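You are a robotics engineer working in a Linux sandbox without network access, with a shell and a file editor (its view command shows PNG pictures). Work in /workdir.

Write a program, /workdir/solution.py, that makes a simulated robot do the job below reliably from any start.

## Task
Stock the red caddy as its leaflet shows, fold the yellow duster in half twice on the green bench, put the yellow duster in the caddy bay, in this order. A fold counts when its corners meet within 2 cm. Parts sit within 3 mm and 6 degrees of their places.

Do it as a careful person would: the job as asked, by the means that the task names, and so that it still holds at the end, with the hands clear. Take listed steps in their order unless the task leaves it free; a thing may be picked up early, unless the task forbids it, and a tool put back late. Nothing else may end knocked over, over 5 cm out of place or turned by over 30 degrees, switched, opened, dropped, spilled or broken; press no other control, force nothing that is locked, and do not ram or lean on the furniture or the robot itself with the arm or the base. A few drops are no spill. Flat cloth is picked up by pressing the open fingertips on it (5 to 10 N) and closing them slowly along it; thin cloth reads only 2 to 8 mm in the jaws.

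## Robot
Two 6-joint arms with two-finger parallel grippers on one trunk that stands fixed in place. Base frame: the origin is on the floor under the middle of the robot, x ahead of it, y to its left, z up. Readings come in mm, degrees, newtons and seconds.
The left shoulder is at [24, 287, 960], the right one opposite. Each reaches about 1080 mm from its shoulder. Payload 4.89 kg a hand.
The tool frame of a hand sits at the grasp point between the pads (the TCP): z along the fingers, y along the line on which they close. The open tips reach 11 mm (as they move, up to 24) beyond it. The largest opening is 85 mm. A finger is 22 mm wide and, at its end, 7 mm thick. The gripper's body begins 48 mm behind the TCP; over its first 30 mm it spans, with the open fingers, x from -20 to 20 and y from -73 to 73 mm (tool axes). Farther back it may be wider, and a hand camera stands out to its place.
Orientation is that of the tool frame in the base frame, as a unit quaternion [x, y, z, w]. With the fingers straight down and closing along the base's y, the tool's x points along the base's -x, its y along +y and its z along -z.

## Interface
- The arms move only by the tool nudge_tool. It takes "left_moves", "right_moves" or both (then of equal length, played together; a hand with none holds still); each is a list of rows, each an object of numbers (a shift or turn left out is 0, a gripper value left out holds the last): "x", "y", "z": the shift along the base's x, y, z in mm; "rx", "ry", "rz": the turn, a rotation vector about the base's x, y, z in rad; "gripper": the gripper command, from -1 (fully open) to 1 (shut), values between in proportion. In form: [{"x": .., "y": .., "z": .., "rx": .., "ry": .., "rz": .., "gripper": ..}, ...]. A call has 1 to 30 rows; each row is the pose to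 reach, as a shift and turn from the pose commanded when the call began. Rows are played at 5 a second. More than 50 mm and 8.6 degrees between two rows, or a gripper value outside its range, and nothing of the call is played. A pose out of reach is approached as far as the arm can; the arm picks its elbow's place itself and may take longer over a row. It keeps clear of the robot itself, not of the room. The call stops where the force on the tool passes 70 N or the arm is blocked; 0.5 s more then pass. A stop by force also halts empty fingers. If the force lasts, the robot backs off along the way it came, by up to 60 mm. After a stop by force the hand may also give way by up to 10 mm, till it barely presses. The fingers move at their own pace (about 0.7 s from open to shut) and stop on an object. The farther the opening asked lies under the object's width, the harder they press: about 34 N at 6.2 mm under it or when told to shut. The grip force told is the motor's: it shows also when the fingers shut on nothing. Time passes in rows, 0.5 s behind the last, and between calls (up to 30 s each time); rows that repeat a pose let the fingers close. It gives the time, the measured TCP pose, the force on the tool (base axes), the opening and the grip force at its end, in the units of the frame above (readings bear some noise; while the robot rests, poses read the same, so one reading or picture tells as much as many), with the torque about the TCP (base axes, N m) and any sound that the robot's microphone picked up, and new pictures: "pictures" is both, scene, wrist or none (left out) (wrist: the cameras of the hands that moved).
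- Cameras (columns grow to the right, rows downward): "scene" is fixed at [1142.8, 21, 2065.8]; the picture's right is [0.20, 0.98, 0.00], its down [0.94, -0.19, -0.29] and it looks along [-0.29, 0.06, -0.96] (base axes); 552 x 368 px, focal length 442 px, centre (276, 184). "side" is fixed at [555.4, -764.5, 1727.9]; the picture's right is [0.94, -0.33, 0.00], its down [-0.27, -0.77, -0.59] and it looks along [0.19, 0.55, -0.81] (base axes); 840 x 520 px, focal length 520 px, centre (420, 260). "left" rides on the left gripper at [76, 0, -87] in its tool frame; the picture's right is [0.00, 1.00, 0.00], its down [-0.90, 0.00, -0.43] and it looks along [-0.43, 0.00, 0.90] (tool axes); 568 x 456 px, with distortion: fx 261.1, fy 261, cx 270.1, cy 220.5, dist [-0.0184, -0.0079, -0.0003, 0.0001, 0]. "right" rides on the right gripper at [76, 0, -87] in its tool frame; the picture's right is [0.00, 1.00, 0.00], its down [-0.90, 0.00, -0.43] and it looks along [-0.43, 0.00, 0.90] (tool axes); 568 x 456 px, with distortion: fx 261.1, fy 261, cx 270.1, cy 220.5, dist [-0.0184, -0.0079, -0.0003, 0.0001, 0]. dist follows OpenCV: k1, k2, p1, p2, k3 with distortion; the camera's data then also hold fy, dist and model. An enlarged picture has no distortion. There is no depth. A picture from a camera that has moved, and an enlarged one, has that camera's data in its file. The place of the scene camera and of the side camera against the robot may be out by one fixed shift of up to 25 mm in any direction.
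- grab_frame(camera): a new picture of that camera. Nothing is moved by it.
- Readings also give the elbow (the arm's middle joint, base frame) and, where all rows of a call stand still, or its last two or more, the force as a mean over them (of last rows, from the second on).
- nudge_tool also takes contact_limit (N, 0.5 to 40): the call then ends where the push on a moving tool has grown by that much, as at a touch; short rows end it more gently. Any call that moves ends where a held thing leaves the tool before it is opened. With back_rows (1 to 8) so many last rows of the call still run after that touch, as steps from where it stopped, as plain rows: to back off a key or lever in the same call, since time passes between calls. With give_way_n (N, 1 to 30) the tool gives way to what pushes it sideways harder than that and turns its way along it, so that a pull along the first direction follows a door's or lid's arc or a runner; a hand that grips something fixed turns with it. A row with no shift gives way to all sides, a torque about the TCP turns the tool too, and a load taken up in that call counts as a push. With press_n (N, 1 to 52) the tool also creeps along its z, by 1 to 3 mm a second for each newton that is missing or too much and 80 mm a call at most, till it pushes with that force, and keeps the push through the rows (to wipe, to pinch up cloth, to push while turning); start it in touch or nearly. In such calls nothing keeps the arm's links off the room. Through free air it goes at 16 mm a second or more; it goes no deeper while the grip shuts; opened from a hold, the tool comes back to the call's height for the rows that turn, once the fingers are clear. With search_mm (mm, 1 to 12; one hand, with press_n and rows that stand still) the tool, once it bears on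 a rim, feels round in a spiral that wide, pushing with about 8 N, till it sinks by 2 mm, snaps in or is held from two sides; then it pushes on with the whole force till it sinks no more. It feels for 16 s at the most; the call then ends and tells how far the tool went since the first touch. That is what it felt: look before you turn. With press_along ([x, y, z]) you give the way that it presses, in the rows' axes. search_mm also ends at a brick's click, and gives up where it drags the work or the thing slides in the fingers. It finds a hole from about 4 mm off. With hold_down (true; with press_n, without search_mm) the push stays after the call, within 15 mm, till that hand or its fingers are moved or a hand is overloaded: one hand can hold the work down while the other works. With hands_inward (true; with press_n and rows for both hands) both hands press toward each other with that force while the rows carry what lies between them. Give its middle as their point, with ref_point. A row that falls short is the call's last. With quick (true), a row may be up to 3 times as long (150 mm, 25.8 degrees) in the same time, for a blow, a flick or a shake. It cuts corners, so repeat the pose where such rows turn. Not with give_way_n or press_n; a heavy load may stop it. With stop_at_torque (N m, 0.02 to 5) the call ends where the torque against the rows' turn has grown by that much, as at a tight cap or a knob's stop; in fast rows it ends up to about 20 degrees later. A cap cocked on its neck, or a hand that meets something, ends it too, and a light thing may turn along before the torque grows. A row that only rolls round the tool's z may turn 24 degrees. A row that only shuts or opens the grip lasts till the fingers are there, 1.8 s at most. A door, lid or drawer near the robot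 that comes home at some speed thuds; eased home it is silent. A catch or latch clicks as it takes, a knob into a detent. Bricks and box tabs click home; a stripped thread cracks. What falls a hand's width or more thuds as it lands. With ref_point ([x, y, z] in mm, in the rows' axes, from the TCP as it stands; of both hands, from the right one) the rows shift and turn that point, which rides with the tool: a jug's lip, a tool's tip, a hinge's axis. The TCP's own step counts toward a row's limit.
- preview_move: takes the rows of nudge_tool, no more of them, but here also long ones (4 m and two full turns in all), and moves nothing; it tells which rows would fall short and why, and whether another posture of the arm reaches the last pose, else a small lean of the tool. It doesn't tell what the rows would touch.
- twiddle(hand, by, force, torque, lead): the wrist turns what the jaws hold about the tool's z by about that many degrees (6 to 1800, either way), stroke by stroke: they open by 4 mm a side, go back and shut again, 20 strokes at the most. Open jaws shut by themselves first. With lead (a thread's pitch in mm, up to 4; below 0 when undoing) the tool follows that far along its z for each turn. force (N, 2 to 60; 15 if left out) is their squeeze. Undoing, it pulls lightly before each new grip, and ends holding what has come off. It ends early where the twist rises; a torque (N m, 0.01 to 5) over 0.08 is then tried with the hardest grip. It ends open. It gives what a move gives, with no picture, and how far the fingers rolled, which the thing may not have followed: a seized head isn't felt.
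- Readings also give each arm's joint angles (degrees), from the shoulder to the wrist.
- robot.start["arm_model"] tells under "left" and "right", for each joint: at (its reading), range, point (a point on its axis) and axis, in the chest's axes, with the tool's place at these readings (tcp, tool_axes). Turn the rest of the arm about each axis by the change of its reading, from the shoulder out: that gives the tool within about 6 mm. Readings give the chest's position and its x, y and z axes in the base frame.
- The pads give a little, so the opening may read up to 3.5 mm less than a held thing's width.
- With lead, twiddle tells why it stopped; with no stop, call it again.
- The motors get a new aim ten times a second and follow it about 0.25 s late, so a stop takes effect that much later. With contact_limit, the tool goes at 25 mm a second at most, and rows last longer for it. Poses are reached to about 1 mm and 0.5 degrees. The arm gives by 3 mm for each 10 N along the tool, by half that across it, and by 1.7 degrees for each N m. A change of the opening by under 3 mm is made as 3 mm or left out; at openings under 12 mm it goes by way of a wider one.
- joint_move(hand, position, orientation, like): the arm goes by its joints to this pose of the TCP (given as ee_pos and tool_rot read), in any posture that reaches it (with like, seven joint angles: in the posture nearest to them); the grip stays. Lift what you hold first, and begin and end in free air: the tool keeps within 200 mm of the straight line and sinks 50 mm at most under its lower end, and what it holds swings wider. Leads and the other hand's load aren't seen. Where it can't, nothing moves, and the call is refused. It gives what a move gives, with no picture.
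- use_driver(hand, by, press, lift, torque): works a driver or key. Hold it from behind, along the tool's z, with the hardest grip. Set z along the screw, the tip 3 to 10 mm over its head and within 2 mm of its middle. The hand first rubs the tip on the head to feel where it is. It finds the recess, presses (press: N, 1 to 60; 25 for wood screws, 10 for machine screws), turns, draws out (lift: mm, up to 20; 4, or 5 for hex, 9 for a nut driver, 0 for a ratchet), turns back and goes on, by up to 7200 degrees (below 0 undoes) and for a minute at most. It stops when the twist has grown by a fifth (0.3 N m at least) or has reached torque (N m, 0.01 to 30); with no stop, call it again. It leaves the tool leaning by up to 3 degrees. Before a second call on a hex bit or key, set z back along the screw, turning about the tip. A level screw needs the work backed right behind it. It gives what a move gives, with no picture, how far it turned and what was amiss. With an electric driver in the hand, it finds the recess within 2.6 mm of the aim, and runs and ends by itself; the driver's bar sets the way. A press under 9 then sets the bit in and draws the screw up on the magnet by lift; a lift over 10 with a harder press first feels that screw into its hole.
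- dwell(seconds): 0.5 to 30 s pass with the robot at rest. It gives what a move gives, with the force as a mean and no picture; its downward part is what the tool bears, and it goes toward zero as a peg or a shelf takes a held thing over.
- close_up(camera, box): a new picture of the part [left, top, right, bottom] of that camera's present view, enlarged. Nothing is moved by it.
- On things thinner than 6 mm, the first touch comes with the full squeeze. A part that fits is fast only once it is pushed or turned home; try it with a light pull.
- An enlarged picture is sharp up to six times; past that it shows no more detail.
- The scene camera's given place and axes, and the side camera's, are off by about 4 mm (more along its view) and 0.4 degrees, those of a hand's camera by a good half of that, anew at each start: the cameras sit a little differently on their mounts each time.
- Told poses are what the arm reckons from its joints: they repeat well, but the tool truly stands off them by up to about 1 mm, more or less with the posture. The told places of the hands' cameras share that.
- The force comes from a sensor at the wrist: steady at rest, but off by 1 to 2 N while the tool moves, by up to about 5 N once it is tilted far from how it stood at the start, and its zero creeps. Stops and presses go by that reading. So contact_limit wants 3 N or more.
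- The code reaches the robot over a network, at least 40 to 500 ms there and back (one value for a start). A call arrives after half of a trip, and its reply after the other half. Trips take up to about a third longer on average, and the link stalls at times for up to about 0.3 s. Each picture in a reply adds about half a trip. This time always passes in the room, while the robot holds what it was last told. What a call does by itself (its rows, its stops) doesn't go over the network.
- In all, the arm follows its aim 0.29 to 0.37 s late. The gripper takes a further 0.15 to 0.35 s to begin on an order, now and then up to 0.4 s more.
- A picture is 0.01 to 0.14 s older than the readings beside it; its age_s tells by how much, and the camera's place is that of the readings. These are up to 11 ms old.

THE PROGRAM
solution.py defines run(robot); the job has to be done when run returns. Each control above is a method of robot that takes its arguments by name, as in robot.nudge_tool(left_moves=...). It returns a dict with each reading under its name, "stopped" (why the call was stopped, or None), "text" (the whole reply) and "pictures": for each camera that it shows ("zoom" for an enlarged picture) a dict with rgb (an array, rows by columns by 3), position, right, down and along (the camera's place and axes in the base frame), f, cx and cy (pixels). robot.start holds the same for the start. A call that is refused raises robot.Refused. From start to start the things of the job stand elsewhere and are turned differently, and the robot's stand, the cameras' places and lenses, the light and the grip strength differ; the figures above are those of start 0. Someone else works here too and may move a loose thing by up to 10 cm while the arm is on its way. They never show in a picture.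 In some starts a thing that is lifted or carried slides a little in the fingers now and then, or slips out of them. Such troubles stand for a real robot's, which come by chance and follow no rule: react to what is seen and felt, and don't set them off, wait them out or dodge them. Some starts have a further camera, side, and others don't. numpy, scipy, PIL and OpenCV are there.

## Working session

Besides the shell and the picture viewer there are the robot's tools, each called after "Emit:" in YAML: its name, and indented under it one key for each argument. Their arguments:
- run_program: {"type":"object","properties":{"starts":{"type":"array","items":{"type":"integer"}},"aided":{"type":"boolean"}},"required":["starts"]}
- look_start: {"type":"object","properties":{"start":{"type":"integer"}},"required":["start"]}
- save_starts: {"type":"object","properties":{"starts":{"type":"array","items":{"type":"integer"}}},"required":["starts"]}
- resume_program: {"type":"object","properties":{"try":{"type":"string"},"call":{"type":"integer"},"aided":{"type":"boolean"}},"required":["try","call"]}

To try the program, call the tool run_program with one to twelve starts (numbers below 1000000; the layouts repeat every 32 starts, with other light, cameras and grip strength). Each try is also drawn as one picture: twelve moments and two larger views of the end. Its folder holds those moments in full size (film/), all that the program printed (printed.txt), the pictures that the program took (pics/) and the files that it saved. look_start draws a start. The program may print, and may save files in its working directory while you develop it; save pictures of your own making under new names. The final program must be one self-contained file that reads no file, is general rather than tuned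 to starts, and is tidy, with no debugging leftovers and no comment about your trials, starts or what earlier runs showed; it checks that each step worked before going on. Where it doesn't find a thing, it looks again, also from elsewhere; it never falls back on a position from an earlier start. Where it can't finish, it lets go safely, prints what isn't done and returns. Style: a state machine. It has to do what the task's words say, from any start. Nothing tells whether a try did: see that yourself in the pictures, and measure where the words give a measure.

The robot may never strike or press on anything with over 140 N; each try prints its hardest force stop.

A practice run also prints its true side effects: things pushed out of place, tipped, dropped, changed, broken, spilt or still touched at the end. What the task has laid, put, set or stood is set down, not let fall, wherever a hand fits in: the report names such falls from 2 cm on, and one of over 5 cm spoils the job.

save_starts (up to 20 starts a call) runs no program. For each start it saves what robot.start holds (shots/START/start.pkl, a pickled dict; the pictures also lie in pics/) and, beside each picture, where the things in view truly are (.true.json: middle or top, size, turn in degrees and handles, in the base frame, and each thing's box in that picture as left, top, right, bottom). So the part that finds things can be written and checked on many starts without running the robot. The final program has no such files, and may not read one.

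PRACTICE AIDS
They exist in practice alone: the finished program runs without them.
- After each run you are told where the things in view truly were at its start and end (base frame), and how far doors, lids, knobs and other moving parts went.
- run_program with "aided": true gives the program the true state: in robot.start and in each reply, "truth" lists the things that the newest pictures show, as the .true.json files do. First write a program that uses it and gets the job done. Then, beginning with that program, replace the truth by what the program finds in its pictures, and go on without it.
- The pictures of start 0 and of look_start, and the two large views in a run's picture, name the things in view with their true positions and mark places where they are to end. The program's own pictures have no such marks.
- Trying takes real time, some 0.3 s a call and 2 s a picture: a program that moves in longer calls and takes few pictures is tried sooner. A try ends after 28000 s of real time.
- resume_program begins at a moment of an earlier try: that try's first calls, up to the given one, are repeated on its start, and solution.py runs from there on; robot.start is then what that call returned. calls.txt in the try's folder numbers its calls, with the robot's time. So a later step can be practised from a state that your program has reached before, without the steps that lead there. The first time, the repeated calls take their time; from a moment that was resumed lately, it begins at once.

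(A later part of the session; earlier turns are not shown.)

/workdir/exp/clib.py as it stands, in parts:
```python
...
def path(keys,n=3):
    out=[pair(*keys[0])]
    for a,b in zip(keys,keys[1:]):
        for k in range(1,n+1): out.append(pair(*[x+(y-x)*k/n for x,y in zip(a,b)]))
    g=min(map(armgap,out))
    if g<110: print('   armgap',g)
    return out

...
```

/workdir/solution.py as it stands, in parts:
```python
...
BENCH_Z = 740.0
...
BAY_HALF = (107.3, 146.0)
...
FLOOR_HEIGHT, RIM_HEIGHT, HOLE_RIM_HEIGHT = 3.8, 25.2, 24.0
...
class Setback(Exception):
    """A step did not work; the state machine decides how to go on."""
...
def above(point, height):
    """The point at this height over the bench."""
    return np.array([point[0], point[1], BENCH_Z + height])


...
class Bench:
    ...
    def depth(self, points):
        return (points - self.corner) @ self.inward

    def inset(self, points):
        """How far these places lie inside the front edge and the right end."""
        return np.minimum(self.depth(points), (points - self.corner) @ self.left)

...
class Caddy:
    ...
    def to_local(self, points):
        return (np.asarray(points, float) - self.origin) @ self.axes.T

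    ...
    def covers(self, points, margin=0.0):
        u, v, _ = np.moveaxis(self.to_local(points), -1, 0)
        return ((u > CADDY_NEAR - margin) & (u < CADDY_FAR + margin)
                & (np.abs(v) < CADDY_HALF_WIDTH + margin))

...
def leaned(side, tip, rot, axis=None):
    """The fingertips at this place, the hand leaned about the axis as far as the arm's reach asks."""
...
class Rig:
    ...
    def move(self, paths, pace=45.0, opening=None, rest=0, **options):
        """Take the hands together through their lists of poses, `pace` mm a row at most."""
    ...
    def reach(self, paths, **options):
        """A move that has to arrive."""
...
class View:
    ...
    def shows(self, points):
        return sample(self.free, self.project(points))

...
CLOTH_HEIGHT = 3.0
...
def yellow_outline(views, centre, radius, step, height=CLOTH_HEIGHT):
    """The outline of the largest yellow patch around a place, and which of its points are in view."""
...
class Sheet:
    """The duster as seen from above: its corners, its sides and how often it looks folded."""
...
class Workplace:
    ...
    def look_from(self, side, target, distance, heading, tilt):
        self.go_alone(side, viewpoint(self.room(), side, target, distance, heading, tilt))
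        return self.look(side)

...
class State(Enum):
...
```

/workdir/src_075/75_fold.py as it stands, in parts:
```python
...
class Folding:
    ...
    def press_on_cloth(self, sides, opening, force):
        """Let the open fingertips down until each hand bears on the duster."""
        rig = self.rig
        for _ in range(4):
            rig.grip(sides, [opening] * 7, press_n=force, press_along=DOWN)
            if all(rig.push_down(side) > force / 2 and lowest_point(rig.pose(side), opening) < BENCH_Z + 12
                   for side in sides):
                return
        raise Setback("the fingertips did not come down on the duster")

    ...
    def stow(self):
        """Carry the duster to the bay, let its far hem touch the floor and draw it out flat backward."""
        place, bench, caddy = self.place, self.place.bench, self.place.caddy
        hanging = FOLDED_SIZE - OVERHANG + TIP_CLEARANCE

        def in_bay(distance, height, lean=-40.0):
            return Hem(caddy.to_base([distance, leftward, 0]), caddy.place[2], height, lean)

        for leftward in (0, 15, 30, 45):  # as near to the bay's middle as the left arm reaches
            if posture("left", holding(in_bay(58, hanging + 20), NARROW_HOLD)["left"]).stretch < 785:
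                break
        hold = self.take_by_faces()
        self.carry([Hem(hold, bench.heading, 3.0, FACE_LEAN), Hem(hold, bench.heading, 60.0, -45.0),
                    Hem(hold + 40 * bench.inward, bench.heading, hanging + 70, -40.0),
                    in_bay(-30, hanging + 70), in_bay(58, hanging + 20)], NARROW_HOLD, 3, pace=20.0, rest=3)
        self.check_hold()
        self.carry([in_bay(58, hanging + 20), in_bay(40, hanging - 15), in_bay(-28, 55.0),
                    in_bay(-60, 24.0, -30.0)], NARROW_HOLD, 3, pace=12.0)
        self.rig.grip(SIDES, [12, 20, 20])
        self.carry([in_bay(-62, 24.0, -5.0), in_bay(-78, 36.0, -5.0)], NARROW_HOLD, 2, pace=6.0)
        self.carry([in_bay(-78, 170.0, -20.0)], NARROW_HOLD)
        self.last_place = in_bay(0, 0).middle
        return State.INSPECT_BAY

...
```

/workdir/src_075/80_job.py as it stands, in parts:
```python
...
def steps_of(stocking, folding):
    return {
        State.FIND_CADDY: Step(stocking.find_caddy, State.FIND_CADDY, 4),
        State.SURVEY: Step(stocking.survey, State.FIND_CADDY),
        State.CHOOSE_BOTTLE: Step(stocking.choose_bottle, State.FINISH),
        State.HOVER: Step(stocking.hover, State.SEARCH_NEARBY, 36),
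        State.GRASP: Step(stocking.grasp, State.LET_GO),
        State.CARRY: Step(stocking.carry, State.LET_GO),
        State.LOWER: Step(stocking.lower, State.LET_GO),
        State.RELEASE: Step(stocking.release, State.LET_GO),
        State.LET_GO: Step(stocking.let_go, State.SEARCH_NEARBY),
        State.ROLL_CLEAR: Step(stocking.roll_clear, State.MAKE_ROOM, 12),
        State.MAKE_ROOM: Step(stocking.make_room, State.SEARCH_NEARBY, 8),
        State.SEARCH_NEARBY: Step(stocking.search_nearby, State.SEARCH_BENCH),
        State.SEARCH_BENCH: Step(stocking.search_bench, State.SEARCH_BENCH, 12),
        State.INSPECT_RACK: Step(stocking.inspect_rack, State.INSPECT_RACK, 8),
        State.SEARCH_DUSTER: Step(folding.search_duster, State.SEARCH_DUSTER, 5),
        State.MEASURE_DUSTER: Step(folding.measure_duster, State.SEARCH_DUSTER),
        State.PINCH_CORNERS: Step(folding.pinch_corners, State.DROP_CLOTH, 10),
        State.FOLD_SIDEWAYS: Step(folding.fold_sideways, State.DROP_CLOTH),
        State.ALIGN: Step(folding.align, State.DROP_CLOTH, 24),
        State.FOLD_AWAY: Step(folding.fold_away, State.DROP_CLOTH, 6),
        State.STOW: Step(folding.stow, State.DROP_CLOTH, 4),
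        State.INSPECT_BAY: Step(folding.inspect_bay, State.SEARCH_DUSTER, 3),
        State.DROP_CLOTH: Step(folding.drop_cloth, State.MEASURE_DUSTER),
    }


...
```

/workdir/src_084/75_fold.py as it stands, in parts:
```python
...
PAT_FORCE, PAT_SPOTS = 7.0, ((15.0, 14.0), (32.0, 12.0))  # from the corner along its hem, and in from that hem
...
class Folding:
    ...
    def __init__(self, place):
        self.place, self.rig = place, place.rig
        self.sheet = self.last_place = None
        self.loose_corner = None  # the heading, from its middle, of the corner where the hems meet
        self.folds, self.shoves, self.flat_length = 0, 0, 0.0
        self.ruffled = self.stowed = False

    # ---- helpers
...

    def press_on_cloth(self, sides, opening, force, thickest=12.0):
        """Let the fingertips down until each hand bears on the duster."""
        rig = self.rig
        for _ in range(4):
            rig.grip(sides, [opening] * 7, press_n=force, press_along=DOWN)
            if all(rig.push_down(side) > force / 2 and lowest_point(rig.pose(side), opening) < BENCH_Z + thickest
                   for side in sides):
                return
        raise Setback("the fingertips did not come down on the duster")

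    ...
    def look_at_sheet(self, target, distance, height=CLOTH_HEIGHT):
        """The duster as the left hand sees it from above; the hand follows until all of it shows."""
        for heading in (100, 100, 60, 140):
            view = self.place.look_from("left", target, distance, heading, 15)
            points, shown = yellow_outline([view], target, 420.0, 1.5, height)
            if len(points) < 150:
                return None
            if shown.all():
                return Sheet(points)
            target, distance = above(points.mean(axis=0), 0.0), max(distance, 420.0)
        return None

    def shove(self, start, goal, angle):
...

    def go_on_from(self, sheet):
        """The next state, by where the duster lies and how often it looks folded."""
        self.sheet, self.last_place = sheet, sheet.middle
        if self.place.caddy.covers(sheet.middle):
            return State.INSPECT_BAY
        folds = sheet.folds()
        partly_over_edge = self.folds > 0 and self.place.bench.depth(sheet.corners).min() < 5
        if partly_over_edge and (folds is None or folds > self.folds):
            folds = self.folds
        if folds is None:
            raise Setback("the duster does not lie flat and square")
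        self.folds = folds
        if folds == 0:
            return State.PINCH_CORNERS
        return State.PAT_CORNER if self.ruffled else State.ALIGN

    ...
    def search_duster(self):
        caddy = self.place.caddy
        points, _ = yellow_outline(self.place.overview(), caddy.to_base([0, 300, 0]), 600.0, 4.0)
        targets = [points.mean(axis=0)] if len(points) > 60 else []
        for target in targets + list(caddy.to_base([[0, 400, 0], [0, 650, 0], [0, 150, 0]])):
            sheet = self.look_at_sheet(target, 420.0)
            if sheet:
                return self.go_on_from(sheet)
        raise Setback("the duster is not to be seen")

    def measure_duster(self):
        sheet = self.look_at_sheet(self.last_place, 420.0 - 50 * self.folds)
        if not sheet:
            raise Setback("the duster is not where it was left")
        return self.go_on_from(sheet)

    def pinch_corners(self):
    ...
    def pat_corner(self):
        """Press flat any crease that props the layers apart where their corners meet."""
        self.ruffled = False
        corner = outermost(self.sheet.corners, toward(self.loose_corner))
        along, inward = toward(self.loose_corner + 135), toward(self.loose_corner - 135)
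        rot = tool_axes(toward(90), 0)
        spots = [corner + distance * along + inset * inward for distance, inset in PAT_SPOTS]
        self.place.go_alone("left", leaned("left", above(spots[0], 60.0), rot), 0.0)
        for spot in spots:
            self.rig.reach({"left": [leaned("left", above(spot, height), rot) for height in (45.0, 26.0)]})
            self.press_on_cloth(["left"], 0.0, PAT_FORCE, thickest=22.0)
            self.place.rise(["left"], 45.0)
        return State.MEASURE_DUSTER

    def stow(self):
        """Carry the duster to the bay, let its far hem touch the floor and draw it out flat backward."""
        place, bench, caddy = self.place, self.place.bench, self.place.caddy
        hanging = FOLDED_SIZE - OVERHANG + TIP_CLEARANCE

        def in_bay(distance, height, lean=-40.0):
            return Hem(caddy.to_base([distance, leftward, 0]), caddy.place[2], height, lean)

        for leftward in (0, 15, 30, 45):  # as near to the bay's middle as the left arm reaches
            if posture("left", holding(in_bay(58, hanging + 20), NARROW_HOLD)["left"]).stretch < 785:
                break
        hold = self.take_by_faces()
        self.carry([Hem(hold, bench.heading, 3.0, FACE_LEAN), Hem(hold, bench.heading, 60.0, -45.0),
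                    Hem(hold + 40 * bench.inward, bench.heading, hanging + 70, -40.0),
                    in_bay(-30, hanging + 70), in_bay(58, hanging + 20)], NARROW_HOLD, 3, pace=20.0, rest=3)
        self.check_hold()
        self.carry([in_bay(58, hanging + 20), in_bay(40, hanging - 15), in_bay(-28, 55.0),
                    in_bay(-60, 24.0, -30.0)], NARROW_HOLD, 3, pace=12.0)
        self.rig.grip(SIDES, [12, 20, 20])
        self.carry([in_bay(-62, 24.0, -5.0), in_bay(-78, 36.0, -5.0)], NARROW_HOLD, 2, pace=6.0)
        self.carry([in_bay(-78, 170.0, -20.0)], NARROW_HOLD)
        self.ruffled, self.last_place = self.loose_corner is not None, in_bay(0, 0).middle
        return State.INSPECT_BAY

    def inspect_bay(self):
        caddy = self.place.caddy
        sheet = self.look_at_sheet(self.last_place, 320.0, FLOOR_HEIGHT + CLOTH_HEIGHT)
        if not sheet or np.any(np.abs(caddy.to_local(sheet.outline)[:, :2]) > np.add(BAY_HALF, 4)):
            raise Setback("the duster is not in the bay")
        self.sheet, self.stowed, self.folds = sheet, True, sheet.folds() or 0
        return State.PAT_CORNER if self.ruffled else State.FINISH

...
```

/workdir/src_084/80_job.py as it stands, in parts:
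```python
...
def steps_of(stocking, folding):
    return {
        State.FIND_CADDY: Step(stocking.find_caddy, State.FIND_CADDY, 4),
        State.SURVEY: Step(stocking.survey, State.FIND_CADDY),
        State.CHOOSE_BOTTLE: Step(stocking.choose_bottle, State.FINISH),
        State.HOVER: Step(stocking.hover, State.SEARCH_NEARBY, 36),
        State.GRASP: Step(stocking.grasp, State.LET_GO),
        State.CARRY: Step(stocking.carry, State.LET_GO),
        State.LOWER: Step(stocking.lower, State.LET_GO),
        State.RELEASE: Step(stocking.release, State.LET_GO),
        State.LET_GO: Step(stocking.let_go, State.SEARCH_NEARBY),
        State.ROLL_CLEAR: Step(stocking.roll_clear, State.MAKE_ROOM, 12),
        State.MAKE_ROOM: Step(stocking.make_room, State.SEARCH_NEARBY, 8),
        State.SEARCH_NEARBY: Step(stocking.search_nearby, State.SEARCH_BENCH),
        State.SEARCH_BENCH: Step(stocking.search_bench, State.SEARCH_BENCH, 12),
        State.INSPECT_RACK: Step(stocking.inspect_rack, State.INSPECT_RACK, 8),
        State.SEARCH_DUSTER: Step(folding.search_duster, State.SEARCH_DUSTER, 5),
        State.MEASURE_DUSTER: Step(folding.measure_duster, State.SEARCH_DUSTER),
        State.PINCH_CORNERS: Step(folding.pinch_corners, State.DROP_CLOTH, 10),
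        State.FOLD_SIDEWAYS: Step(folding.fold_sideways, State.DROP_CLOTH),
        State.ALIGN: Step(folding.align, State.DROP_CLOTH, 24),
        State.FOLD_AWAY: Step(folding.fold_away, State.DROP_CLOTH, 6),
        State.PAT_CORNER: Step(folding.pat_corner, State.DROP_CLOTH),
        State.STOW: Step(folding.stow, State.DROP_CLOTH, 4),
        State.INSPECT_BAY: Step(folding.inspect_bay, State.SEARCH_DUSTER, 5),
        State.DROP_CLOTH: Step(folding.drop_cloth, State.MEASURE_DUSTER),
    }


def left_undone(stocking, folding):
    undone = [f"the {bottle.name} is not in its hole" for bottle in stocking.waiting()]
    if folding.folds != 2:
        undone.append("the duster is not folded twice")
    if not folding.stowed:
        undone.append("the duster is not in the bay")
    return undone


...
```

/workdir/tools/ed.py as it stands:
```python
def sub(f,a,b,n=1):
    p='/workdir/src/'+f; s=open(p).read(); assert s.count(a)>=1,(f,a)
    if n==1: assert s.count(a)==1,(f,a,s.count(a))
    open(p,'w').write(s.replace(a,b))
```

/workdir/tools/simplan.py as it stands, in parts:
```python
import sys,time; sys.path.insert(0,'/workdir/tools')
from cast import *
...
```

```bash
cd /workdir && cat tools/ed.py && python3 - <<'EOF'
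import sys; sys.path.insert(0,'/workdir/tools')
from ed import sub
f='75_fold.py'
sub(f,"""        self.folds, self.shoves, self.flat_length = 0, 0, 0.0
        self.ruffled = self.stowed = False
""","""        self.folds, self.shoves, self.flat_length, self.ruffled = 0, 0, 0.0, False
""")
sub(f,'''    def press_on_cloth(self, sides, opening, force, thickest=12.0):
        """Let the fingertips down until each hand bears on the duster."""''','''    def stowed(self):
        """Whether the last look showed all of the duster inside the bay."""
        return bool(self.sheet) and np.all(np.abs(self.place.caddy.to_local(self.sheet.outline)[:, :2])
                                           <= np.add(BAY_HALF, 4))

    def press_on_cloth(self, sides, opening, force):
        """Let the open fingertips down until each hand bears on the duster."""''')
sub(f,"< BENCH_Z + thickest","< BENCH_Z + 12")
sub(f,'''        """The duster as the left hand sees it from above; the hand follows until all of it shows."""
        for heading in (100, 100, 60, 140):
            view = self.place.look_from("left", target, distance, heading, 15)
            points, shown = yellow_outline([view], target, 420.0, 1.5, height)
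            if len(points) < 150:
                return None
            if shown.all():
                return Sheet(points)
            target, distance = above(points.mean(axis=0), 0.0), max(distance, 420.0)
        return None
''','''        """Note the duster as the left hand sees it from above, following it until all of it shows."""
        self.sheet = None
        for heading in (100, 100, 60, 140):
            view = self.place.look_from("left", target, distance, heading, 15)
            points, shown = yellow_outline([view], target, 420.0, 1.5, height)
            if len(points) < 150:
                return
            if shown.all():
                self.sheet = Sheet(points)
                return
            target, distance = above(points.mean(axis=0), 0.0), max(distance, 420.0)
''')
sub(f,'''    def go_on_from(self, sheet):
        """The next state, by where the duster lies and how often it looks folded."""
        self.sheet, self.last_place = sheet, sheet.middle
        if self.place.caddy.covers(sheet.middle):
            return State.INSPECT_BAY
        folds = sheet.folds()
        partly_over_edge = self.folds > 0 and self.place.bench.depth(sheet.corners).min() < 5
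        if partly_over_edge and (folds is None or folds > self.folds):
            folds = self.folds
        if folds is None:
            raise Setback("the duster does not lie flat and square")
''','''    def next_state(self):
        """What is to be done, by where the duster lies and how often it looks folded."""
        sheet, bench = self.sheet, self.place.bench
        self.last_place = sheet.middle
        if self.place.caddy.covers(sheet.middle):
            return State.INSPECT_BAY
        folds = sheet.folds()
        partly_over_edge = self.folds > 0 and bench.depth(sheet.corners).min() < 5
        if partly_over_edge and (folds is None or folds > self.folds):
            folds = self.folds
        if folds is None or bench.inset(sheet.middle) < 0:
            raise Setback("the duster does not lie flat and square on the bench")
''')
sub(f,'''            sheet = self.look_at_sheet(target, 420.0)
            if sheet:
                return self.go_on_from(sheet)
''','''            self.look_at_sheet(target, 420.0)
            if self.sheet:
                return self.next_state()
''')
sub(f,'''        sheet = self.look_at_sheet(self.last_place, 420.0 - 50 * self.folds)
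        if not sheet:
            raise Setback("the duster is not where it was left")
        return self.go_on_from(sheet)
''','''        self.look_at_sheet(self.last_place, 420.0 - 50 * self.folds)
        if not self.sheet:
            raise Setback("the duster is not where it was left")
        return self.next_state()
''')
sub(f,'''        """Press flat any crease that props the layers apart where their corners meet."""''','''        """Pat flat any crease that props the layers apart where their corners meet."""''')
sub(f,'''            self.rig.reach({"left": [leaned("left", above(spot, height), rot) for height in (45.0, 26.0)]})
            self.press_on_cloth(["left"], 0.0, PAT_FORCE, thickest=22.0)
''','''            self.rig.reach({"left": [leaned("left", above(spot, 42.0), rot)]})
            self.rig.move({"left": [leaned("left", above(spot, 1.5), rot)]}, pace=5.0, rest=3, contact_limit=PAT_FORCE)
''')
sub(f,'''        self.ruffled, self.last_place = self.loose_corner is not None, in_bay(0, 0).middle
''','''        self.last_place = in_bay(0, 0).middle
''')
sub(f,'''        caddy = self.place.caddy
        sheet = self.look_at_sheet(self.last_place, 320.0, FLOOR_HEIGHT + CLOTH_HEIGHT)
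        if not sheet or np.any(np.abs(caddy.to_local(sheet.outline)[:, :2]) > np.add(BAY_HALF, 4)):
            raise Setback("the duster is not in the bay")
        self.sheet, self.stowed, self.folds = sheet, True, sheet.folds() or 0
        return State.PAT_CORNER if self.ruffled else State.FINISH
''','''        self.look_at_sheet(self.last_place, 320.0, FLOOR_HEIGHT + CLOTH_HEIGHT)
        if not self.stowed():
            raise Setback("the duster is not in the bay")
        return State.FINISH
''')
g='80_job.py'
sub(g,"State.SEARCH_DUSTER, 5),\n        State.DROP","State.SEARCH_DUSTER, 3),\n        State.DROP")
sub(g,"    if folding.folds != 2:","    if not folding.sheet or folding.sheet.folds() != 2:")
sub(g,"    if not folding.stowed:","    if not folding.stowed():")
EOF
./mk && python3 -c "import solution" && awk 'length>120' solution.py; grep -n 'go_on_from\|stowed' solution.py; ./mk exp/r2009.py exp/dbg.py
```

```text
def sub(f,a,b,n=1):
    p='/workdir/src/'+f; s=open(p).read(); assert s.count(a)>=1,(f,a)
    if n==1: assert s.count(a)==1,(f,a,s.count(a))
    open(p,'w').write(s.replace(a,b))
1565:    def stowed(self):
1834:        if not self.stowed():
1891:    if not folding.stowed():
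```

Emit:
resume_program:
  try: "075_start2009"
  call: 164
  aided: true

```text
start 2009: the program ran to its end; ended at 494 s after 34 calls; force stops 0; side effects: none; picture: runs/100_start2009/film.png
truly, at the start (base frame, mm): oil dropper middle [630.0, -527.0, 791.0], turned 49.0 degrees; thread locker middle [764.0, -83.0, 775.0], turned -167.0 degrees; grease pot middle [654.0, -307.0, 767.0], turned -75.0 degrees; sealant stick middle [669.0, -372.0, 777.0], turned -87.0 degrees; leak tester middle [648.0, -125.0, 787.0], turned 58.0 degrees; graphite puffer middle [763.0, -510.0, 778.0], turned 136.0 degrees; yellow duster middle [817.0, 187.0, 742.0], its own corners [[650.0, 296.0, 741.0], [690.0, 40.0, 741.0], [984.0, 62.0, 741.0], [940.0, 355.0, 741.0]], 94% lying open; green bench top [946.0, 10.0, 740.0], turned -90.0 degrees; caddy bay top [824.0, -290.0, 744.0], turned -90.0 degrees; red caddy middle [856.0, -290.0, 753.0], turned -90.0 degrees
truly, at the end (base frame, mm): oil dropper middle [966.0, -166.0, 795.0], turned -79.0 degrees; thread locker middle [966.0, -210.0, 779.0], turned -119.0 degrees; grease pot middle [966.0, -260.0, 771.0], turned 108.0 degrees; sealant stick middle [965.0, -311.0, 781.0], turned 42.0 degrees; leak tester middle [965.0, -361.0, 791.0], turned -78.0 degrees; graphite puffer middle [965.0, -414.0, 782.0], turned 48.0 degrees; yellow duster middle [816.0, -242.0, 748.0], its own corners [[745.0, -176.0, 757.0], [747.0, -174.0, 757.0], [748.0, -176.0, 759.0], [745.0, -172.0, 746.0]], 26% lying open; green bench top [946.0, 10.0, 740.0], turned -90.0 degrees; caddy bay top [824.0, -290.0, 744.0], turned -90.0 degrees
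The job is done.
```

```bash
cd /workdir && cat runs/100_start2009/notes.txt | cut -c1-260
```

```text
resumed (406.1,) MEASURE_DUSTER 406.1
 408   3s 2 MEASURE_DUSTER 627,212 623,64 769,64 766,211 hd -0.3 143 x 147 fill 1.04 || 764,212,4 764,210,24 762,208,25 770,210,1 top 25 | 7 3 | 20 25 21 24
    stop 420.5 ['contact_limit'] row 12 (left hand): the force on the tool changed by as much as was asked; the 
 422  27s 2 PAT_CORNER 
 424   4s 3 MEASURE_DUSTER 627,213 623,66 770,64 764,210 hd -0.3 142 x 146 fill 1.06 || 761,214,9 763,212,9 765,210,9 770,210,1 top 18 | 13 3 | 3 9 6 11
    press 12N/3
 438  35s 3 ALIGN 
 442   6s 4 MEASURE_DUSTER 583,199 582,63 729,61 730,205 hd 0.1 147 x 141 fill 1.06 || 583,200,9 585,201,10 586,201,11 586,206,0 top 17 | 11 1 | 2 12 4 11
 442   0s 4 ALIGN 
    faces [4.7, 4.7]
 480 130s 4 STOW 
 488   8s 5 INSPECT_BAY 745,-171 743,-310 886,-312 887,-168 hd -0.3 142 x 141 fill 1.03 || 745,-176,17 747,-174,17 748,-176,19 745,-172,6 top 19 | 12 3 | 3 14 4 11
```

```bash
cd /workdir && ./mk && python3 -c "import solution" && awk 'length>120' solution.py | wc -l; grep -c -i -E '_note|truth|open\(|debug|trial|json|pickle' solution.py; md5sum solution.py; cp solution.py final_candidate3.py; rm -rf src_101; cp -r src src_101
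```

```text
0
0
ccb8a7c61c66fb384f1f7a74c7de4a12  solution.py
```

Emit:
run_program:
  starts: [3040,3041,3042,3043,3044,3045,3046,3047,3048,3049,3050,3051]

```text
start 3040: the program ran to its end; ended at 567 s after 207 calls; force stops 0; side effects: none; picture: runs/101_start3040/film.png
truly, at the start (base frame, mm): oil dropper middle [701.0, -442.0, 791.0], turned 124.0 degrees; thread locker middle [804.0, -11.0, 775.0], turned -23.0 degrees; grease pot middle [663.0, -286.0, 767.0], turned -109.0 degrees; sealant stick middle [640.0, -454.0, 777.0], turned 31.0 degrees; leak tester middle [668.0, -77.0, 787.0], turned -7.0 degrees; graphite puffer middle [641.0, -187.0, 778.0], turned 154.0 degrees; yellow duster middle [830.0, 210.0, 742.0], its own corners [[649.0, 293.0, 741.0], [727.0, 46.0, 741.0], [1013.0, 112.0, 741.0], [927.0, 395.0, 741.0]], 94% lying open; green bench top [946.0, 60.0, 740.0], turned -90.0 degrees; caddy bay top [824.0, -240.0, 744.0], turned -90.0 degrees; red caddy middle [856.0, -240.0, 753.0], turned -90.0 degrees
truly, at the end (base frame, mm): oil dropper middle [964.0, -116.0, 795.0], turned -12.0 degrees; thread locker middle [964.0, -161.0, 779.0], turned 25.0 degrees; grease pot middle [965.0, -211.0, 771.0], turned 123.0 degrees; sealant stick middle [964.0, -262.0, 781.0], turned 167.0 degrees; leak tester middle [964.0, -313.0, 791.0], turned -146.0 degrees; graphite puffer middle [964.0, -366.0, 782.0], turned 50.0 degrees; yellow duster middle [812.0, -243.0, 748.0], its own corners [[740.0, -175.0, 747.0], [742.0, -169.0, 751.0], [742.0, -173.0, 753.0], [740.0, -177.0, 745.0]], 28% lying open; green bench top [946.0, 60.0, 740.0], turned -90.0 degrees; caddy bay top [824.0, -240.0, 744.0],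 turned -90.0 degrees
The job is done.

start 3041: the program ran to its end; ended at 546 s after 202 calls; force stops 0; side effects: none; picture: runs/101_start3041/film.png
truly, at the start (base frame, mm): oil dropper middle [651.0, -362.0, 791.0], turned 179.0 degrees; thread locker middle [700.0, -504.0, 775.0], turned -95.0 degrees; grease pot middle [637.0, -297.0, 767.0], turned 36.0 degrees; sealant stick middle [646.0, -193.0, 777.0], turned -109.0 degrees; leak tester middle [667.0, -126.0, 787.0], turned -121.0 degrees; graphite puffer middle [781.0, -60.0, 778.0], turned 75.0 degrees; yellow duster middle [806.0, 171.0, 742.0], its own corners [[628.0, 260.0, 741.0], [697.0, 10.0, 741.0], [986.0, 66.0, 741.0], [909.0, 351.0, 741.0]], 94% lying open; green bench top [946.0, 10.0, 740.0], turned -90.0 degrees; caddy bay top [823.0, -290.0, 744.0], turned -90.0 degrees; red caddy middle [856.0, -290.0, 753.0], turned -90.0 degrees
truly, at the end (base frame, mm): oil dropper middle [965.0, -167.0, 795.0], turned 67.0 degrees; thread locker middle [966.0, -211.0, 779.0], turned -175.0 degrees; grease pot middle [965.0, -260.0, 771.0], turned -92.0 degrees; sealant stick middle [965.0, -313.0, 781.0], turned -53.0 degrees; leak tester middle [964.0, -363.0, 791.0], turned 102.0 degrees; graphite puffer middle [964.0, -415.0, 782.0], turned 115.0 degrees; yellow duster middle [810.0, -248.0, 749.0], its own corners [[738.0, -179.0, 746.0], [742.0, -175.0, 751.0], [742.0, -178.0, 753.0], [741.0, -178.0, 745.0]], 26% lying open; green bench top [946.0, 10.0, 740.0], turned -90.0 degrees; caddy bay top [823.0, -290.0, 744.0], turned -90.0 degrees
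The job is done.

start 3042: the program ran to its end; ended at 487 s after 202 calls; force stops 0; side effects: none; picture: runs/101_start3042/film.png
truly, at the start (base frame, mm): oil dropper middle [720.0, -308.0, 791.0], turned -61.0 degrees; thread locker middle [712.0, -116.0, 775.0], turned -91.0 degrees; grease pot middle [700.0, -196.0, 767.0], turned 133.0 degrees; sealant stick middle [733.0, -505.0, 777.0], turned 154.0 degrees; leak tester middle [870.0, -1.0, 787.0], turned -119.0 degrees; graphite puffer middle [718.0, -51.0, 778.0], turned 112.0 degrees; yellow duster middle [850.0, 214.0, 742.0], its own corners [[687.0, 328.0, 741.0], [719.0, 71.0, 741.0], [1013.0, 84.0, 741.0], [978.0, 378.0, 741.0]], 94% lying open; green bench top [996.0, 60.0, 740.0], turned -90.0 degrees; caddy bay top [873.0, -240.0, 744.0], turned -90.0 degrees
truly, at the end (base frame, mm): oil dropper middle [1015.0, -117.0, 795.0], turned 147.0 degrees; thread locker middle [1015.0, -161.0, 779.0], turned 173.0 degrees; grease pot middle [1014.0, -211.0, 771.0], turned -3.0 degrees; sealant stick middle [1014.0, -263.0, 781.0], turned 58.0 degrees; leak tester middle [1015.0, -313.0, 791.0], turned -96.0 degrees; graphite puffer middle [1015.0, -366.0, 782.0], turned -17.0 degrees; yellow duster middle [864.0, -195.0, 748.0], its own corners [[792.0, -124.0, 747.0], [795.0, -121.0, 751.0], [795.0, -123.0, 753.0], [793.0, -125.0, 745.0]], 27% lying open; green bench top [996.0, 60.0, 740.0], turned -90.0 degrees; caddy bay top [873.0, -240.0, 744.0], turned -90.0 degrees
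The job is done.

start 3043: the program ran to its end; ended at 478 s after 200 calls; force stops 0; side effects: none; picture: runs/101_start3043/film.png
truly, at the start (base frame, mm): oil dropper middle [745.0, -437.0, 791.0], turned 178.0 degrees; thread locker middle [623.0, -202.0, 775.0], turned 165.0 degrees; grease pot middle [823.0, -419.0, 767.0], turned 32.0 degrees; sealant stick middle [644.0, -258.0, 777.0], turned -150.0 degrees; leak tester middle [686.0, 4.0, 787.0], turned -146.0 degrees; graphite puffer middle [644.0, -84.0, 778.0], turned 92.0 degrees; yellow duster middle [808.0, 284.0, 742.0], its own corners [[701.0, 452.0, 741.0], [632.0, 202.0, 741.0], [908.0, 101.0, 741.0], [990.0, 386.0, 741.0]], 94% lying open; green bench top [946.0, 110.0, 740.0], turned -90.0 degrees; caddy bay top [823.0, -190.0, 744.0], turned -90.0 degrees; red caddy middle [856.0, -190.0, 753.0], turned -90.0 degrees
truly, at the end (base frame, mm): oil dropper middle [966.0, -66.0, 795.0], turned 50.0 degrees; thread locker middle [965.0, -111.0, 779.0], turned 20.0 degrees; grease pot middle [966.0, -161.0, 771.0], turned -73.0 degrees; sealant stick middle [965.0, -212.0, 781.0], turned 114.0 degrees; leak tester middle [965.0, -262.0, 791.0], turned 70.0 degrees; graphite puffer middle [966.0, -315.0, 782.0], turned -28.0 degrees; yellow duster middle [817.0, -190.0, 748.0], its own corners [[749.0, -118.0, 747.0], [748.0, -116.0, 751.0], [746.0, -121.0, 753.0], [749.0, -120.0, 745.0]], 26% lying open; green bench top [946.0, 110.0, 740.0], turned -90.0 degrees; caddy bay top [823.0, -190.0, 744.0], turned -90.0 degrees
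The job is done.

start 3044: the program ran to its end; ended at 487 s after 201 calls; force stops 0; side effects: none; picture: runs/101_start3044/film.png
truly, at the start (base frame, mm): oil dropper middle [673.0, -289.0, 791.0], turned 71.0 degrees; thread locker middle [796.0, -369.0, 775.0], turned -170.0 degrees; grease pot middle [704.0, -138.0, 767.0], turned -17.0 degrees; sealant stick middle [854.0, 1.0, 777.0], turned 85.0 degrees; leak tester middle [703.0, 3.0, 787.0], turned -143.0 degrees; graphite puffer middle [725.0, -66.0, 778.0], turned 83.0 degrees; yellow duster middle [851.0, 280.0, 742.0], its own corners [[742.0, 446.0, 741.0], [676.0, 196.0, 741.0], [954.0, 98.0, 741.0], [1031.0, 384.0, 741.0]], 94% lying open; green bench top [996.0, 110.0, 740.0], turned -90.0 degrees; caddy bay top [873.0, -190.0, 744.0], turned -90.0 degrees; red caddy middle [906.0, -190.0, 753.0], turned -90.0 degrees
truly, at the end (base frame, mm): oil dropper middle [1014.0, -67.0, 795.0], turned -69.0 degrees; thread locker middle [1015.0, -110.0, 779.0], turned -114.0 degrees; grease pot middle [1015.0, -161.0, 771.0], turned 0.0 degrees; sealant stick middle [1015.0, -212.0, 781.0], turned 117.0 degrees; leak tester middle [1014.0, -262.0, 791.0], turned 137.0 degrees; graphite puffer middle [1014.0, -314.0, 782.0], turned -38.0 degrees; yellow duster middle [864.0, -176.0, 749.0], its own corners [[791.0, -109.0, 746.0], [794.0, -102.0, 752.0], [792.0, -109.0, 754.0], [794.0, -109.0, 745.0]], 27% lying open; green bench top [996.0, 110.0, 740.0], turned -90.0 degrees; caddy bay top [873.0, -190.0, 744.0], turned -90.0 degrees
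The job is done.

start 3045: the program ran to its end; ended at 536 s after 208 calls; force stops 0; side effects: none; picture: runs/101_start3045/film.png
truly, at the start (base frame, mm): oil dropper middle [749.0, -392.0, 791.0], turned -178.0 degrees; thread locker middle [720.0, 49.0, 775.0], turned 45.0 degrees; grease pot middle [648.0, -108.0, 767.0], turned 66.0 degrees; sealant stick middle [665.0, -302.0, 777.0], turned 109.0 degrees; leak tester middle [657.0, 36.0, 787.0], turned -143.0 degrees; graphite puffer middle [830.0, 49.0, 778.0], turned 88.0 degrees; yellow duster middle [832.0, 316.0, 742.0], its own corners [[655.0, 407.0, 741.0], [721.0, 157.0, 741.0], [1011.0, 209.0, 741.0], [937.0, 495.0, 741.0]], 94% lying open; green bench top [946.0, 160.0, 740.0], turned -90.0 degrees; caddy bay top [823.0, -140.0, 744.0], turned -90.0 degrees
truly, at the end (base frame, mm): oil dropper middle [966.0, -16.0, 795.0], turned 47.0 degrees; thread locker middle [966.0, -62.0, 779.0], turned -35.0 degrees; grease pot middle [965.0, -111.0, 771.0], turned -78.0 degrees; sealant stick middle [965.0, -162.0, 781.0], turned 13.0 degrees; leak tester middle [965.0, -213.0, 791.0], turned 73.0 degrees; graphite puffer middle [965.0, -266.0, 782.0], turned 119.0 degrees; yellow duster middle [813.0, -142.0, 748.0], its own corners [[744.0, -69.0, 746.0], [744.0, -70.0, 751.0], [743.0, -73.0, 753.0], [744.0, -70.0, 745.0]], 26% lying open; green bench top [946.0, 160.0, 740.0], turned -90.0 degrees; caddy bay top [823.0, -140.0, 744.0], turned -90.0 degrees
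The job is done.

start 3046: the program ran to its end; ended at 495 s after 200 calls; force stops 0; side effects: none; picture: runs/101_start3046/film.png
truly, at the start (base frame, mm): oil dropper middle [774.0, -410.0, 791.0], turned 138.0 degrees; thread locker middle [624.0, -311.0, 775.0], turned -6.0 degrees; grease pot middle [644.0, -390.0, 767.0], turned -153.0 degrees; sealant stick middle [649.0, -188.0, 777.0], turned -80.0 degrees; leak tester middle [663.0, -128.0, 787.0], turned -118.0 degrees; graphite puffer middle [645.0, -11.0, 778.0], turned 109.0 degrees; yellow duster middle [830.0, 257.0, 742.0], its own corners [[687.0, 395.0, 741.0], [678.0, 136.0, 741.0], [970.0, 103.0, 741.0], [983.0, 398.0, 741.0]], 94% lying open; green bench top [946.0, 110.0, 740.0], turned -90.0 degrees; caddy bay top [823.0, -190.0, 744.0], turned -90.0 degrees
truly, at the end (base frame, mm): oil dropper middle [965.0, -66.0, 795.0], turned 2.0 degrees; thread locker middle [965.0, -111.0, 779.0], turned -110.0 degrees; grease pot middle [966.0, -161.0, 771.0], turned 87.0 degrees; sealant stick middle [965.0, -212.0, 781.0], turned -31.0 degrees; leak tester middle [965.0, -263.0, 791.0], turned 106.0 degrees; graphite puffer middle [965.0, -316.0, 782.0], turned -18.0 degrees; yellow duster middle [812.0, -194.0, 748.0], its own corners [[742.0, -126.0, 751.0], [742.0, -121.0, 752.0], [742.0, -124.0, 754.0], [741.0, -127.0, 746.0]], 26% lying open; green bench top [946.0, 110.0, 740.0], turned -90.0 degrees; caddy bay top [823.0, -190.0, 744.0], turned -90.0 degrees
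The job is done.

start 3047: the program ran to its end; ended at 655 s after 268 calls; force stops 0; side effects: none; picture: runs/101_start3047/film.png
truly, at the start (base frame, mm): oil dropper middle [682.0, -394.0, 791.0], turned 53.0 degrees; thread locker middle [803.0, -399.0, 775.0], turned -12.0 degrees; grease pot middle [644.0, -156.0, 767.0], turned -156.0 degrees; sealant stick middle [668.0, -246.0, 777.0], turned -62.0 degrees; leak tester middle [710.0, 5.0, 787.0], turned -36.0 degrees; graphite puffer middle [632.0, -39.0, 778.0], turned 117.0 degrees; yellow duster middle [828.0, 277.0, 742.0], its own corners [[671.0, 399.0, 741.0], [690.0, 141.0, 741.0], [984.0, 139.0, 741.0], [964.0, 435.0, 741.0]], 94% lying open; green bench top [946.0, 110.0, 740.0], turned -90.0 degrees; caddy bay top [824.0, -190.0, 744.0], turned -90.0 degrees; red caddy middle [856.0, -190.0, 753.0], turned -90.0 degrees
truly, at the end (base frame, mm): oil dropper middle [965.0, -67.0, 795.0], turned -84.0 degrees; thread locker middle [965.0, -111.0, 779.0], turned -103.0 degrees; grease pot middle [965.0, -161.0, 771.0], turned 116.0 degrees; sealant stick middle [965.0, -213.0, 781.0], turned -155.0 degrees; leak tester middle [964.0, -262.0, 791.0], turned -155.0 degrees; graphite puffer middle [966.0, -316.0, 782.0], turned -11.0 degrees; yellow duster middle [814.0, -191.0, 748.0], its own corners [[744.0, -123.0, 747.0], [744.0, -117.0, 750.0], [742.0, -122.0, 752.0], [743.0, -123.0, 745.0]], 27% lying open; green bench top [946.0, 110.0, 740.0], turned -90.0 degrees; caddy bay top [824.0, -190.0, 744.0], turned -90.0 degrees
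CARRY: stopped in row 18 (right hand): the held thing left the tool; the commanded pose is now the measured one
CARRY: stopped in row 6 (right hand): the held thing left the tool; the commanded pose is now the measured one
The job is done.

start 3048: the program ran to its end; ended at 591 s after 210 calls; force stops 0; side effects: none; picture: runs/101_start3048/film.png
truly, at the start (base frame, mm): oil dropper middle [656.0, -161.0, 791.0], turned 121.0 degrees; thread locker middle [698.0, -36.0, 775.0], turned 41.0 degrees; grease pot middle [687.0, -467.0, 767.0], turned -90.0 degrees; sealant stick middle [767.0, -35.0, 777.0], turned 159.0 degrees; leak tester middle [640.0, -67.0, 787.0], turned -16.0 degrees; graphite puffer middle [661.0, -322.0, 778.0], turned 147.0 degrees; yellow duster middle [822.0, 217.0, 742.0], its own corners [[636.0, 288.0, 741.0], [729.0, 46.0, 741.0], [1011.0, 130.0, 741.0], [907.0, 407.0, 741.0]], 94% lying open; green bench top [946.0, 60.0, 740.0], turned -90.0 degrees; caddy bay top [823.0, -240.0, 744.0], turned -90.0 degrees
truly, at the end (base frame, mm): oil dropper middle [966.0, -116.0, 795.0], turned -39.0 degrees; thread locker middle [966.0, -160.0, 779.0], turned -62.0 degrees; grease pot middle [966.0, -211.0, 771.0], turned 158.0 degrees; sealant stick middle [966.0, -263.0, 781.0], turned -153.0 degrees; leak tester middle [966.0, -312.0, 791.0], turned -153.0 degrees; graphite puffer middle [966.0, -365.0, 782.0], turned 51.0 degrees; yellow duster middle [813.0, -241.0, 748.0], its own corners [[743.0, -169.0, 747.0], [742.0, -170.0, 751.0], [741.0, -173.0, 752.0], [744.0, -171.0, 745.0]], 27% lying open; green bench top [946.0, 60.0, 740.0], turned -90.0 degrees; caddy bay top [823.0, -240.0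, 744.0], turned -90.0 degrees
The job is done.

start 3049: the program ran to its end; ended at 485 s after 200 calls; force stops 0; side effects: none; picture: runs/101_start3049/film.png
truly, at the start (base frame, mm): oil dropper middle [663.0, -163.0, 791.0], turned -117.0 degrees; thread locker middle [701.0, 5.0, 775.0], turned -47.0 degrees; grease pot middle [683.0, -392.0, 767.0], turned 40.0 degrees; sealant stick middle [630.0, -218.0, 777.0], turned 84.0 degrees; leak tester middle [667.0, -97.0, 787.0], turned -88.0 degrees; graphite puffer middle [864.0, 41.0, 778.0], turned -63.0 degrees; yellow duster middle [856.0, 213.0, 742.0], its own corners [[704.0, 341.0, 741.0], [713.0, 82.0, 741.0], [1007.0, 69.0, 741.0], [998.0, 365.0, 741.0]], 93% lying open; green bench top [946.0, 110.0, 740.0], turned -90.0 degrees; caddy bay top [823.0, -190.0, 744.0], turned -90.0 degrees
truly, at the end (base frame, mm): oil dropper middle [965.0, -67.0, 795.0], turned -124.0 degrees; thread locker middle [965.0, -111.0, 779.0], turned -151.0 degrees; grease pot middle [966.0, -160.0, 771.0], turned -80.0 degrees; sealant stick middle [965.0, -213.0, 781.0], turned -20.0 degrees; leak tester middle [964.0, -263.0, 791.0], turned 137.0 degrees; graphite puffer middle [965.0, -316.0, 782.0], turned -30.0 degrees; yellow duster middle [812.0, -189.0, 748.0], its own corners [[738.0, -121.0, 747.0], [744.0, -116.0, 750.0], [743.0, -119.0, 752.0], [738.0, -121.0, 745.0]], 27% lying open; green bench top [946.0, 110.0, 740.0], turned -90.0 degrees; caddy bay top [823.0, -190.0, 744.0], turned -90.0 degrees
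The job is done.

start 3050: the program ran to its end; ended at 481 s after 203 calls; force stops 0; side effects: none; picture: runs/101_start3050/film.png
truly, at the start (base frame, mm): oil dropper middle [650.0, -168.0, 791.0], turned -102.0 degrees; thread locker middle [719.0, 102.0, 775.0], turned 103.0 degrees; grease pot middle [650.0, -72.0, 767.0], turned -100.0 degrees; sealant stick middle [773.0, -341.0, 777.0], turned -165.0 degrees; leak tester middle [641.0, 123.0, 787.0], turned -80.0 degrees; graphite puffer middle [811.0, 146.0, 778.0], turned 82.0 degrees; yellow duster middle [804.0, 351.0, 742.0], its own corners [[620.0, 426.0, 741.0], [708.0, 182.0, 741.0], [992.0, 260.0, 741.0], [893.0, 539.0, 741.0]], 94% lying open; green bench top [946.0, 210.0, 740.0], turned -90.0 degrees; caddy bay top [823.0, -90.0, 744.0], turned -90.0 degrees; red caddy middle [856.0, -90.0, 753.0], turned -90.0 degrees
truly, at the end (base frame, mm): oil dropper middle [965.0, 34.0, 795.0], turned 111.0 degrees; thread locker middle [965.0, -11.0, 779.0], turned 103.0 degrees; grease pot middle [965.0, -61.0, 771.0], turned 116.0 degrees; sealant stick middle [965.0, -113.0, 781.0], turned 107.0 degrees; leak tester middle [964.0, -162.0, 791.0], turned -72.0 degrees; graphite puffer middle [965.0, -215.0, 782.0], turned 107.0 degrees; yellow duster middle [810.0, -91.0, 747.0], its own corners [[735.0, -21.0, 747.0], [743.0, -19.0, 751.0], [742.0, -22.0, 753.0], [734.0, -22.0, 745.0]], 27% lying open; green bench top [946.0, 210.0, 740.0], turned -90.0 degrees; caddy bay top [823.0, -90.0, 744.0], turned -90.0 degrees
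The job is done.

start 3051: the program ran to its end; ended at 598 s after 254 calls; force stops 0; side effects: none; picture: runs/101_start3051/film.png
truly, at the start (base frame, mm): oil dropper middle [605.0, -408.0, 791.0], turned -19.0 degrees; thread locker middle [670.0, -238.0, 775.0], turned 4.0 degrees; grease pot middle [655.0, -124.0, 767.0], turned -74.0 degrees; sealant stick middle [821.0, -413.0, 777.0], turned -82.0 degrees; leak tester middle [856.0, 55.0, 787.0], turned -13.0 degrees; graphite puffer middle [638.0, -3.0, 778.0], turned 104.0 degrees; yellow duster middle [805.0, 256.0, 742.0], its own corners [[627.0, 345.0, 741.0], [696.0, 95.0, 741.0], [985.0, 151.0, 741.0], [908.0, 437.0, 741.0]], 94% lying open; green bench top [946.0, 110.0, 740.0], turned -90.0 degrees; caddy bay top [823.0, -190.0, 744.0], turned -90.0 degrees; red caddy middle [856.0, -190.0, 753.0], turned -90.0 degrees
truly, at the end (base frame, mm): oil dropper middle [965.0, -66.0, 795.0], turned 96.0 degrees; thread locker middle [964.0, -110.0, 779.0], turned -108.0 degrees; grease pot middle [965.0, -160.0, 771.0], turned 142.0 degrees; sealant stick middle [965.0, -213.0, 781.0], turned -154.0 degrees; leak tester middle [965.0, -262.0, 791.0], turned 3.0 degrees; graphite puffer middle [965.0, -315.0, 782.0], turned -24.0 degrees; yellow duster middle [813.0, -192.0, 748.0], its own corners [[743.0, -120.0, 746.0], [746.0, -118.0, 752.0], [744.0, -121.0, 753.0], [742.0, -121.0, 745.0]], 27% lying open; green bench top [946.0, 110.0, 740.0], turned -90.0 degrees; caddy bay top [823.0, -190.0, 744.0], turned -90.0 degrees
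CARRY: stopped in row 16 (right hand): the held thing left the tool; the commanded pose is now the measured one
CARRY: stopped in row 10 (right hand): the held thing left the tool; the commanded pose is now the measured one
The job is done.
```

```bash
cd /workdir && md5sum solution.py final_candidate3.py && wc -l solution.py && python3 -c "import ast;ast.parse(open('solution.py').read());print('ok')"
```

```text
ccb8a7c61c66fb384f1f7a74c7de4a12  solution.py
ccb8a7c61c66fb384f1f7a74c7de4a12  final_candidate3.py
1913 solution.py
ok
```

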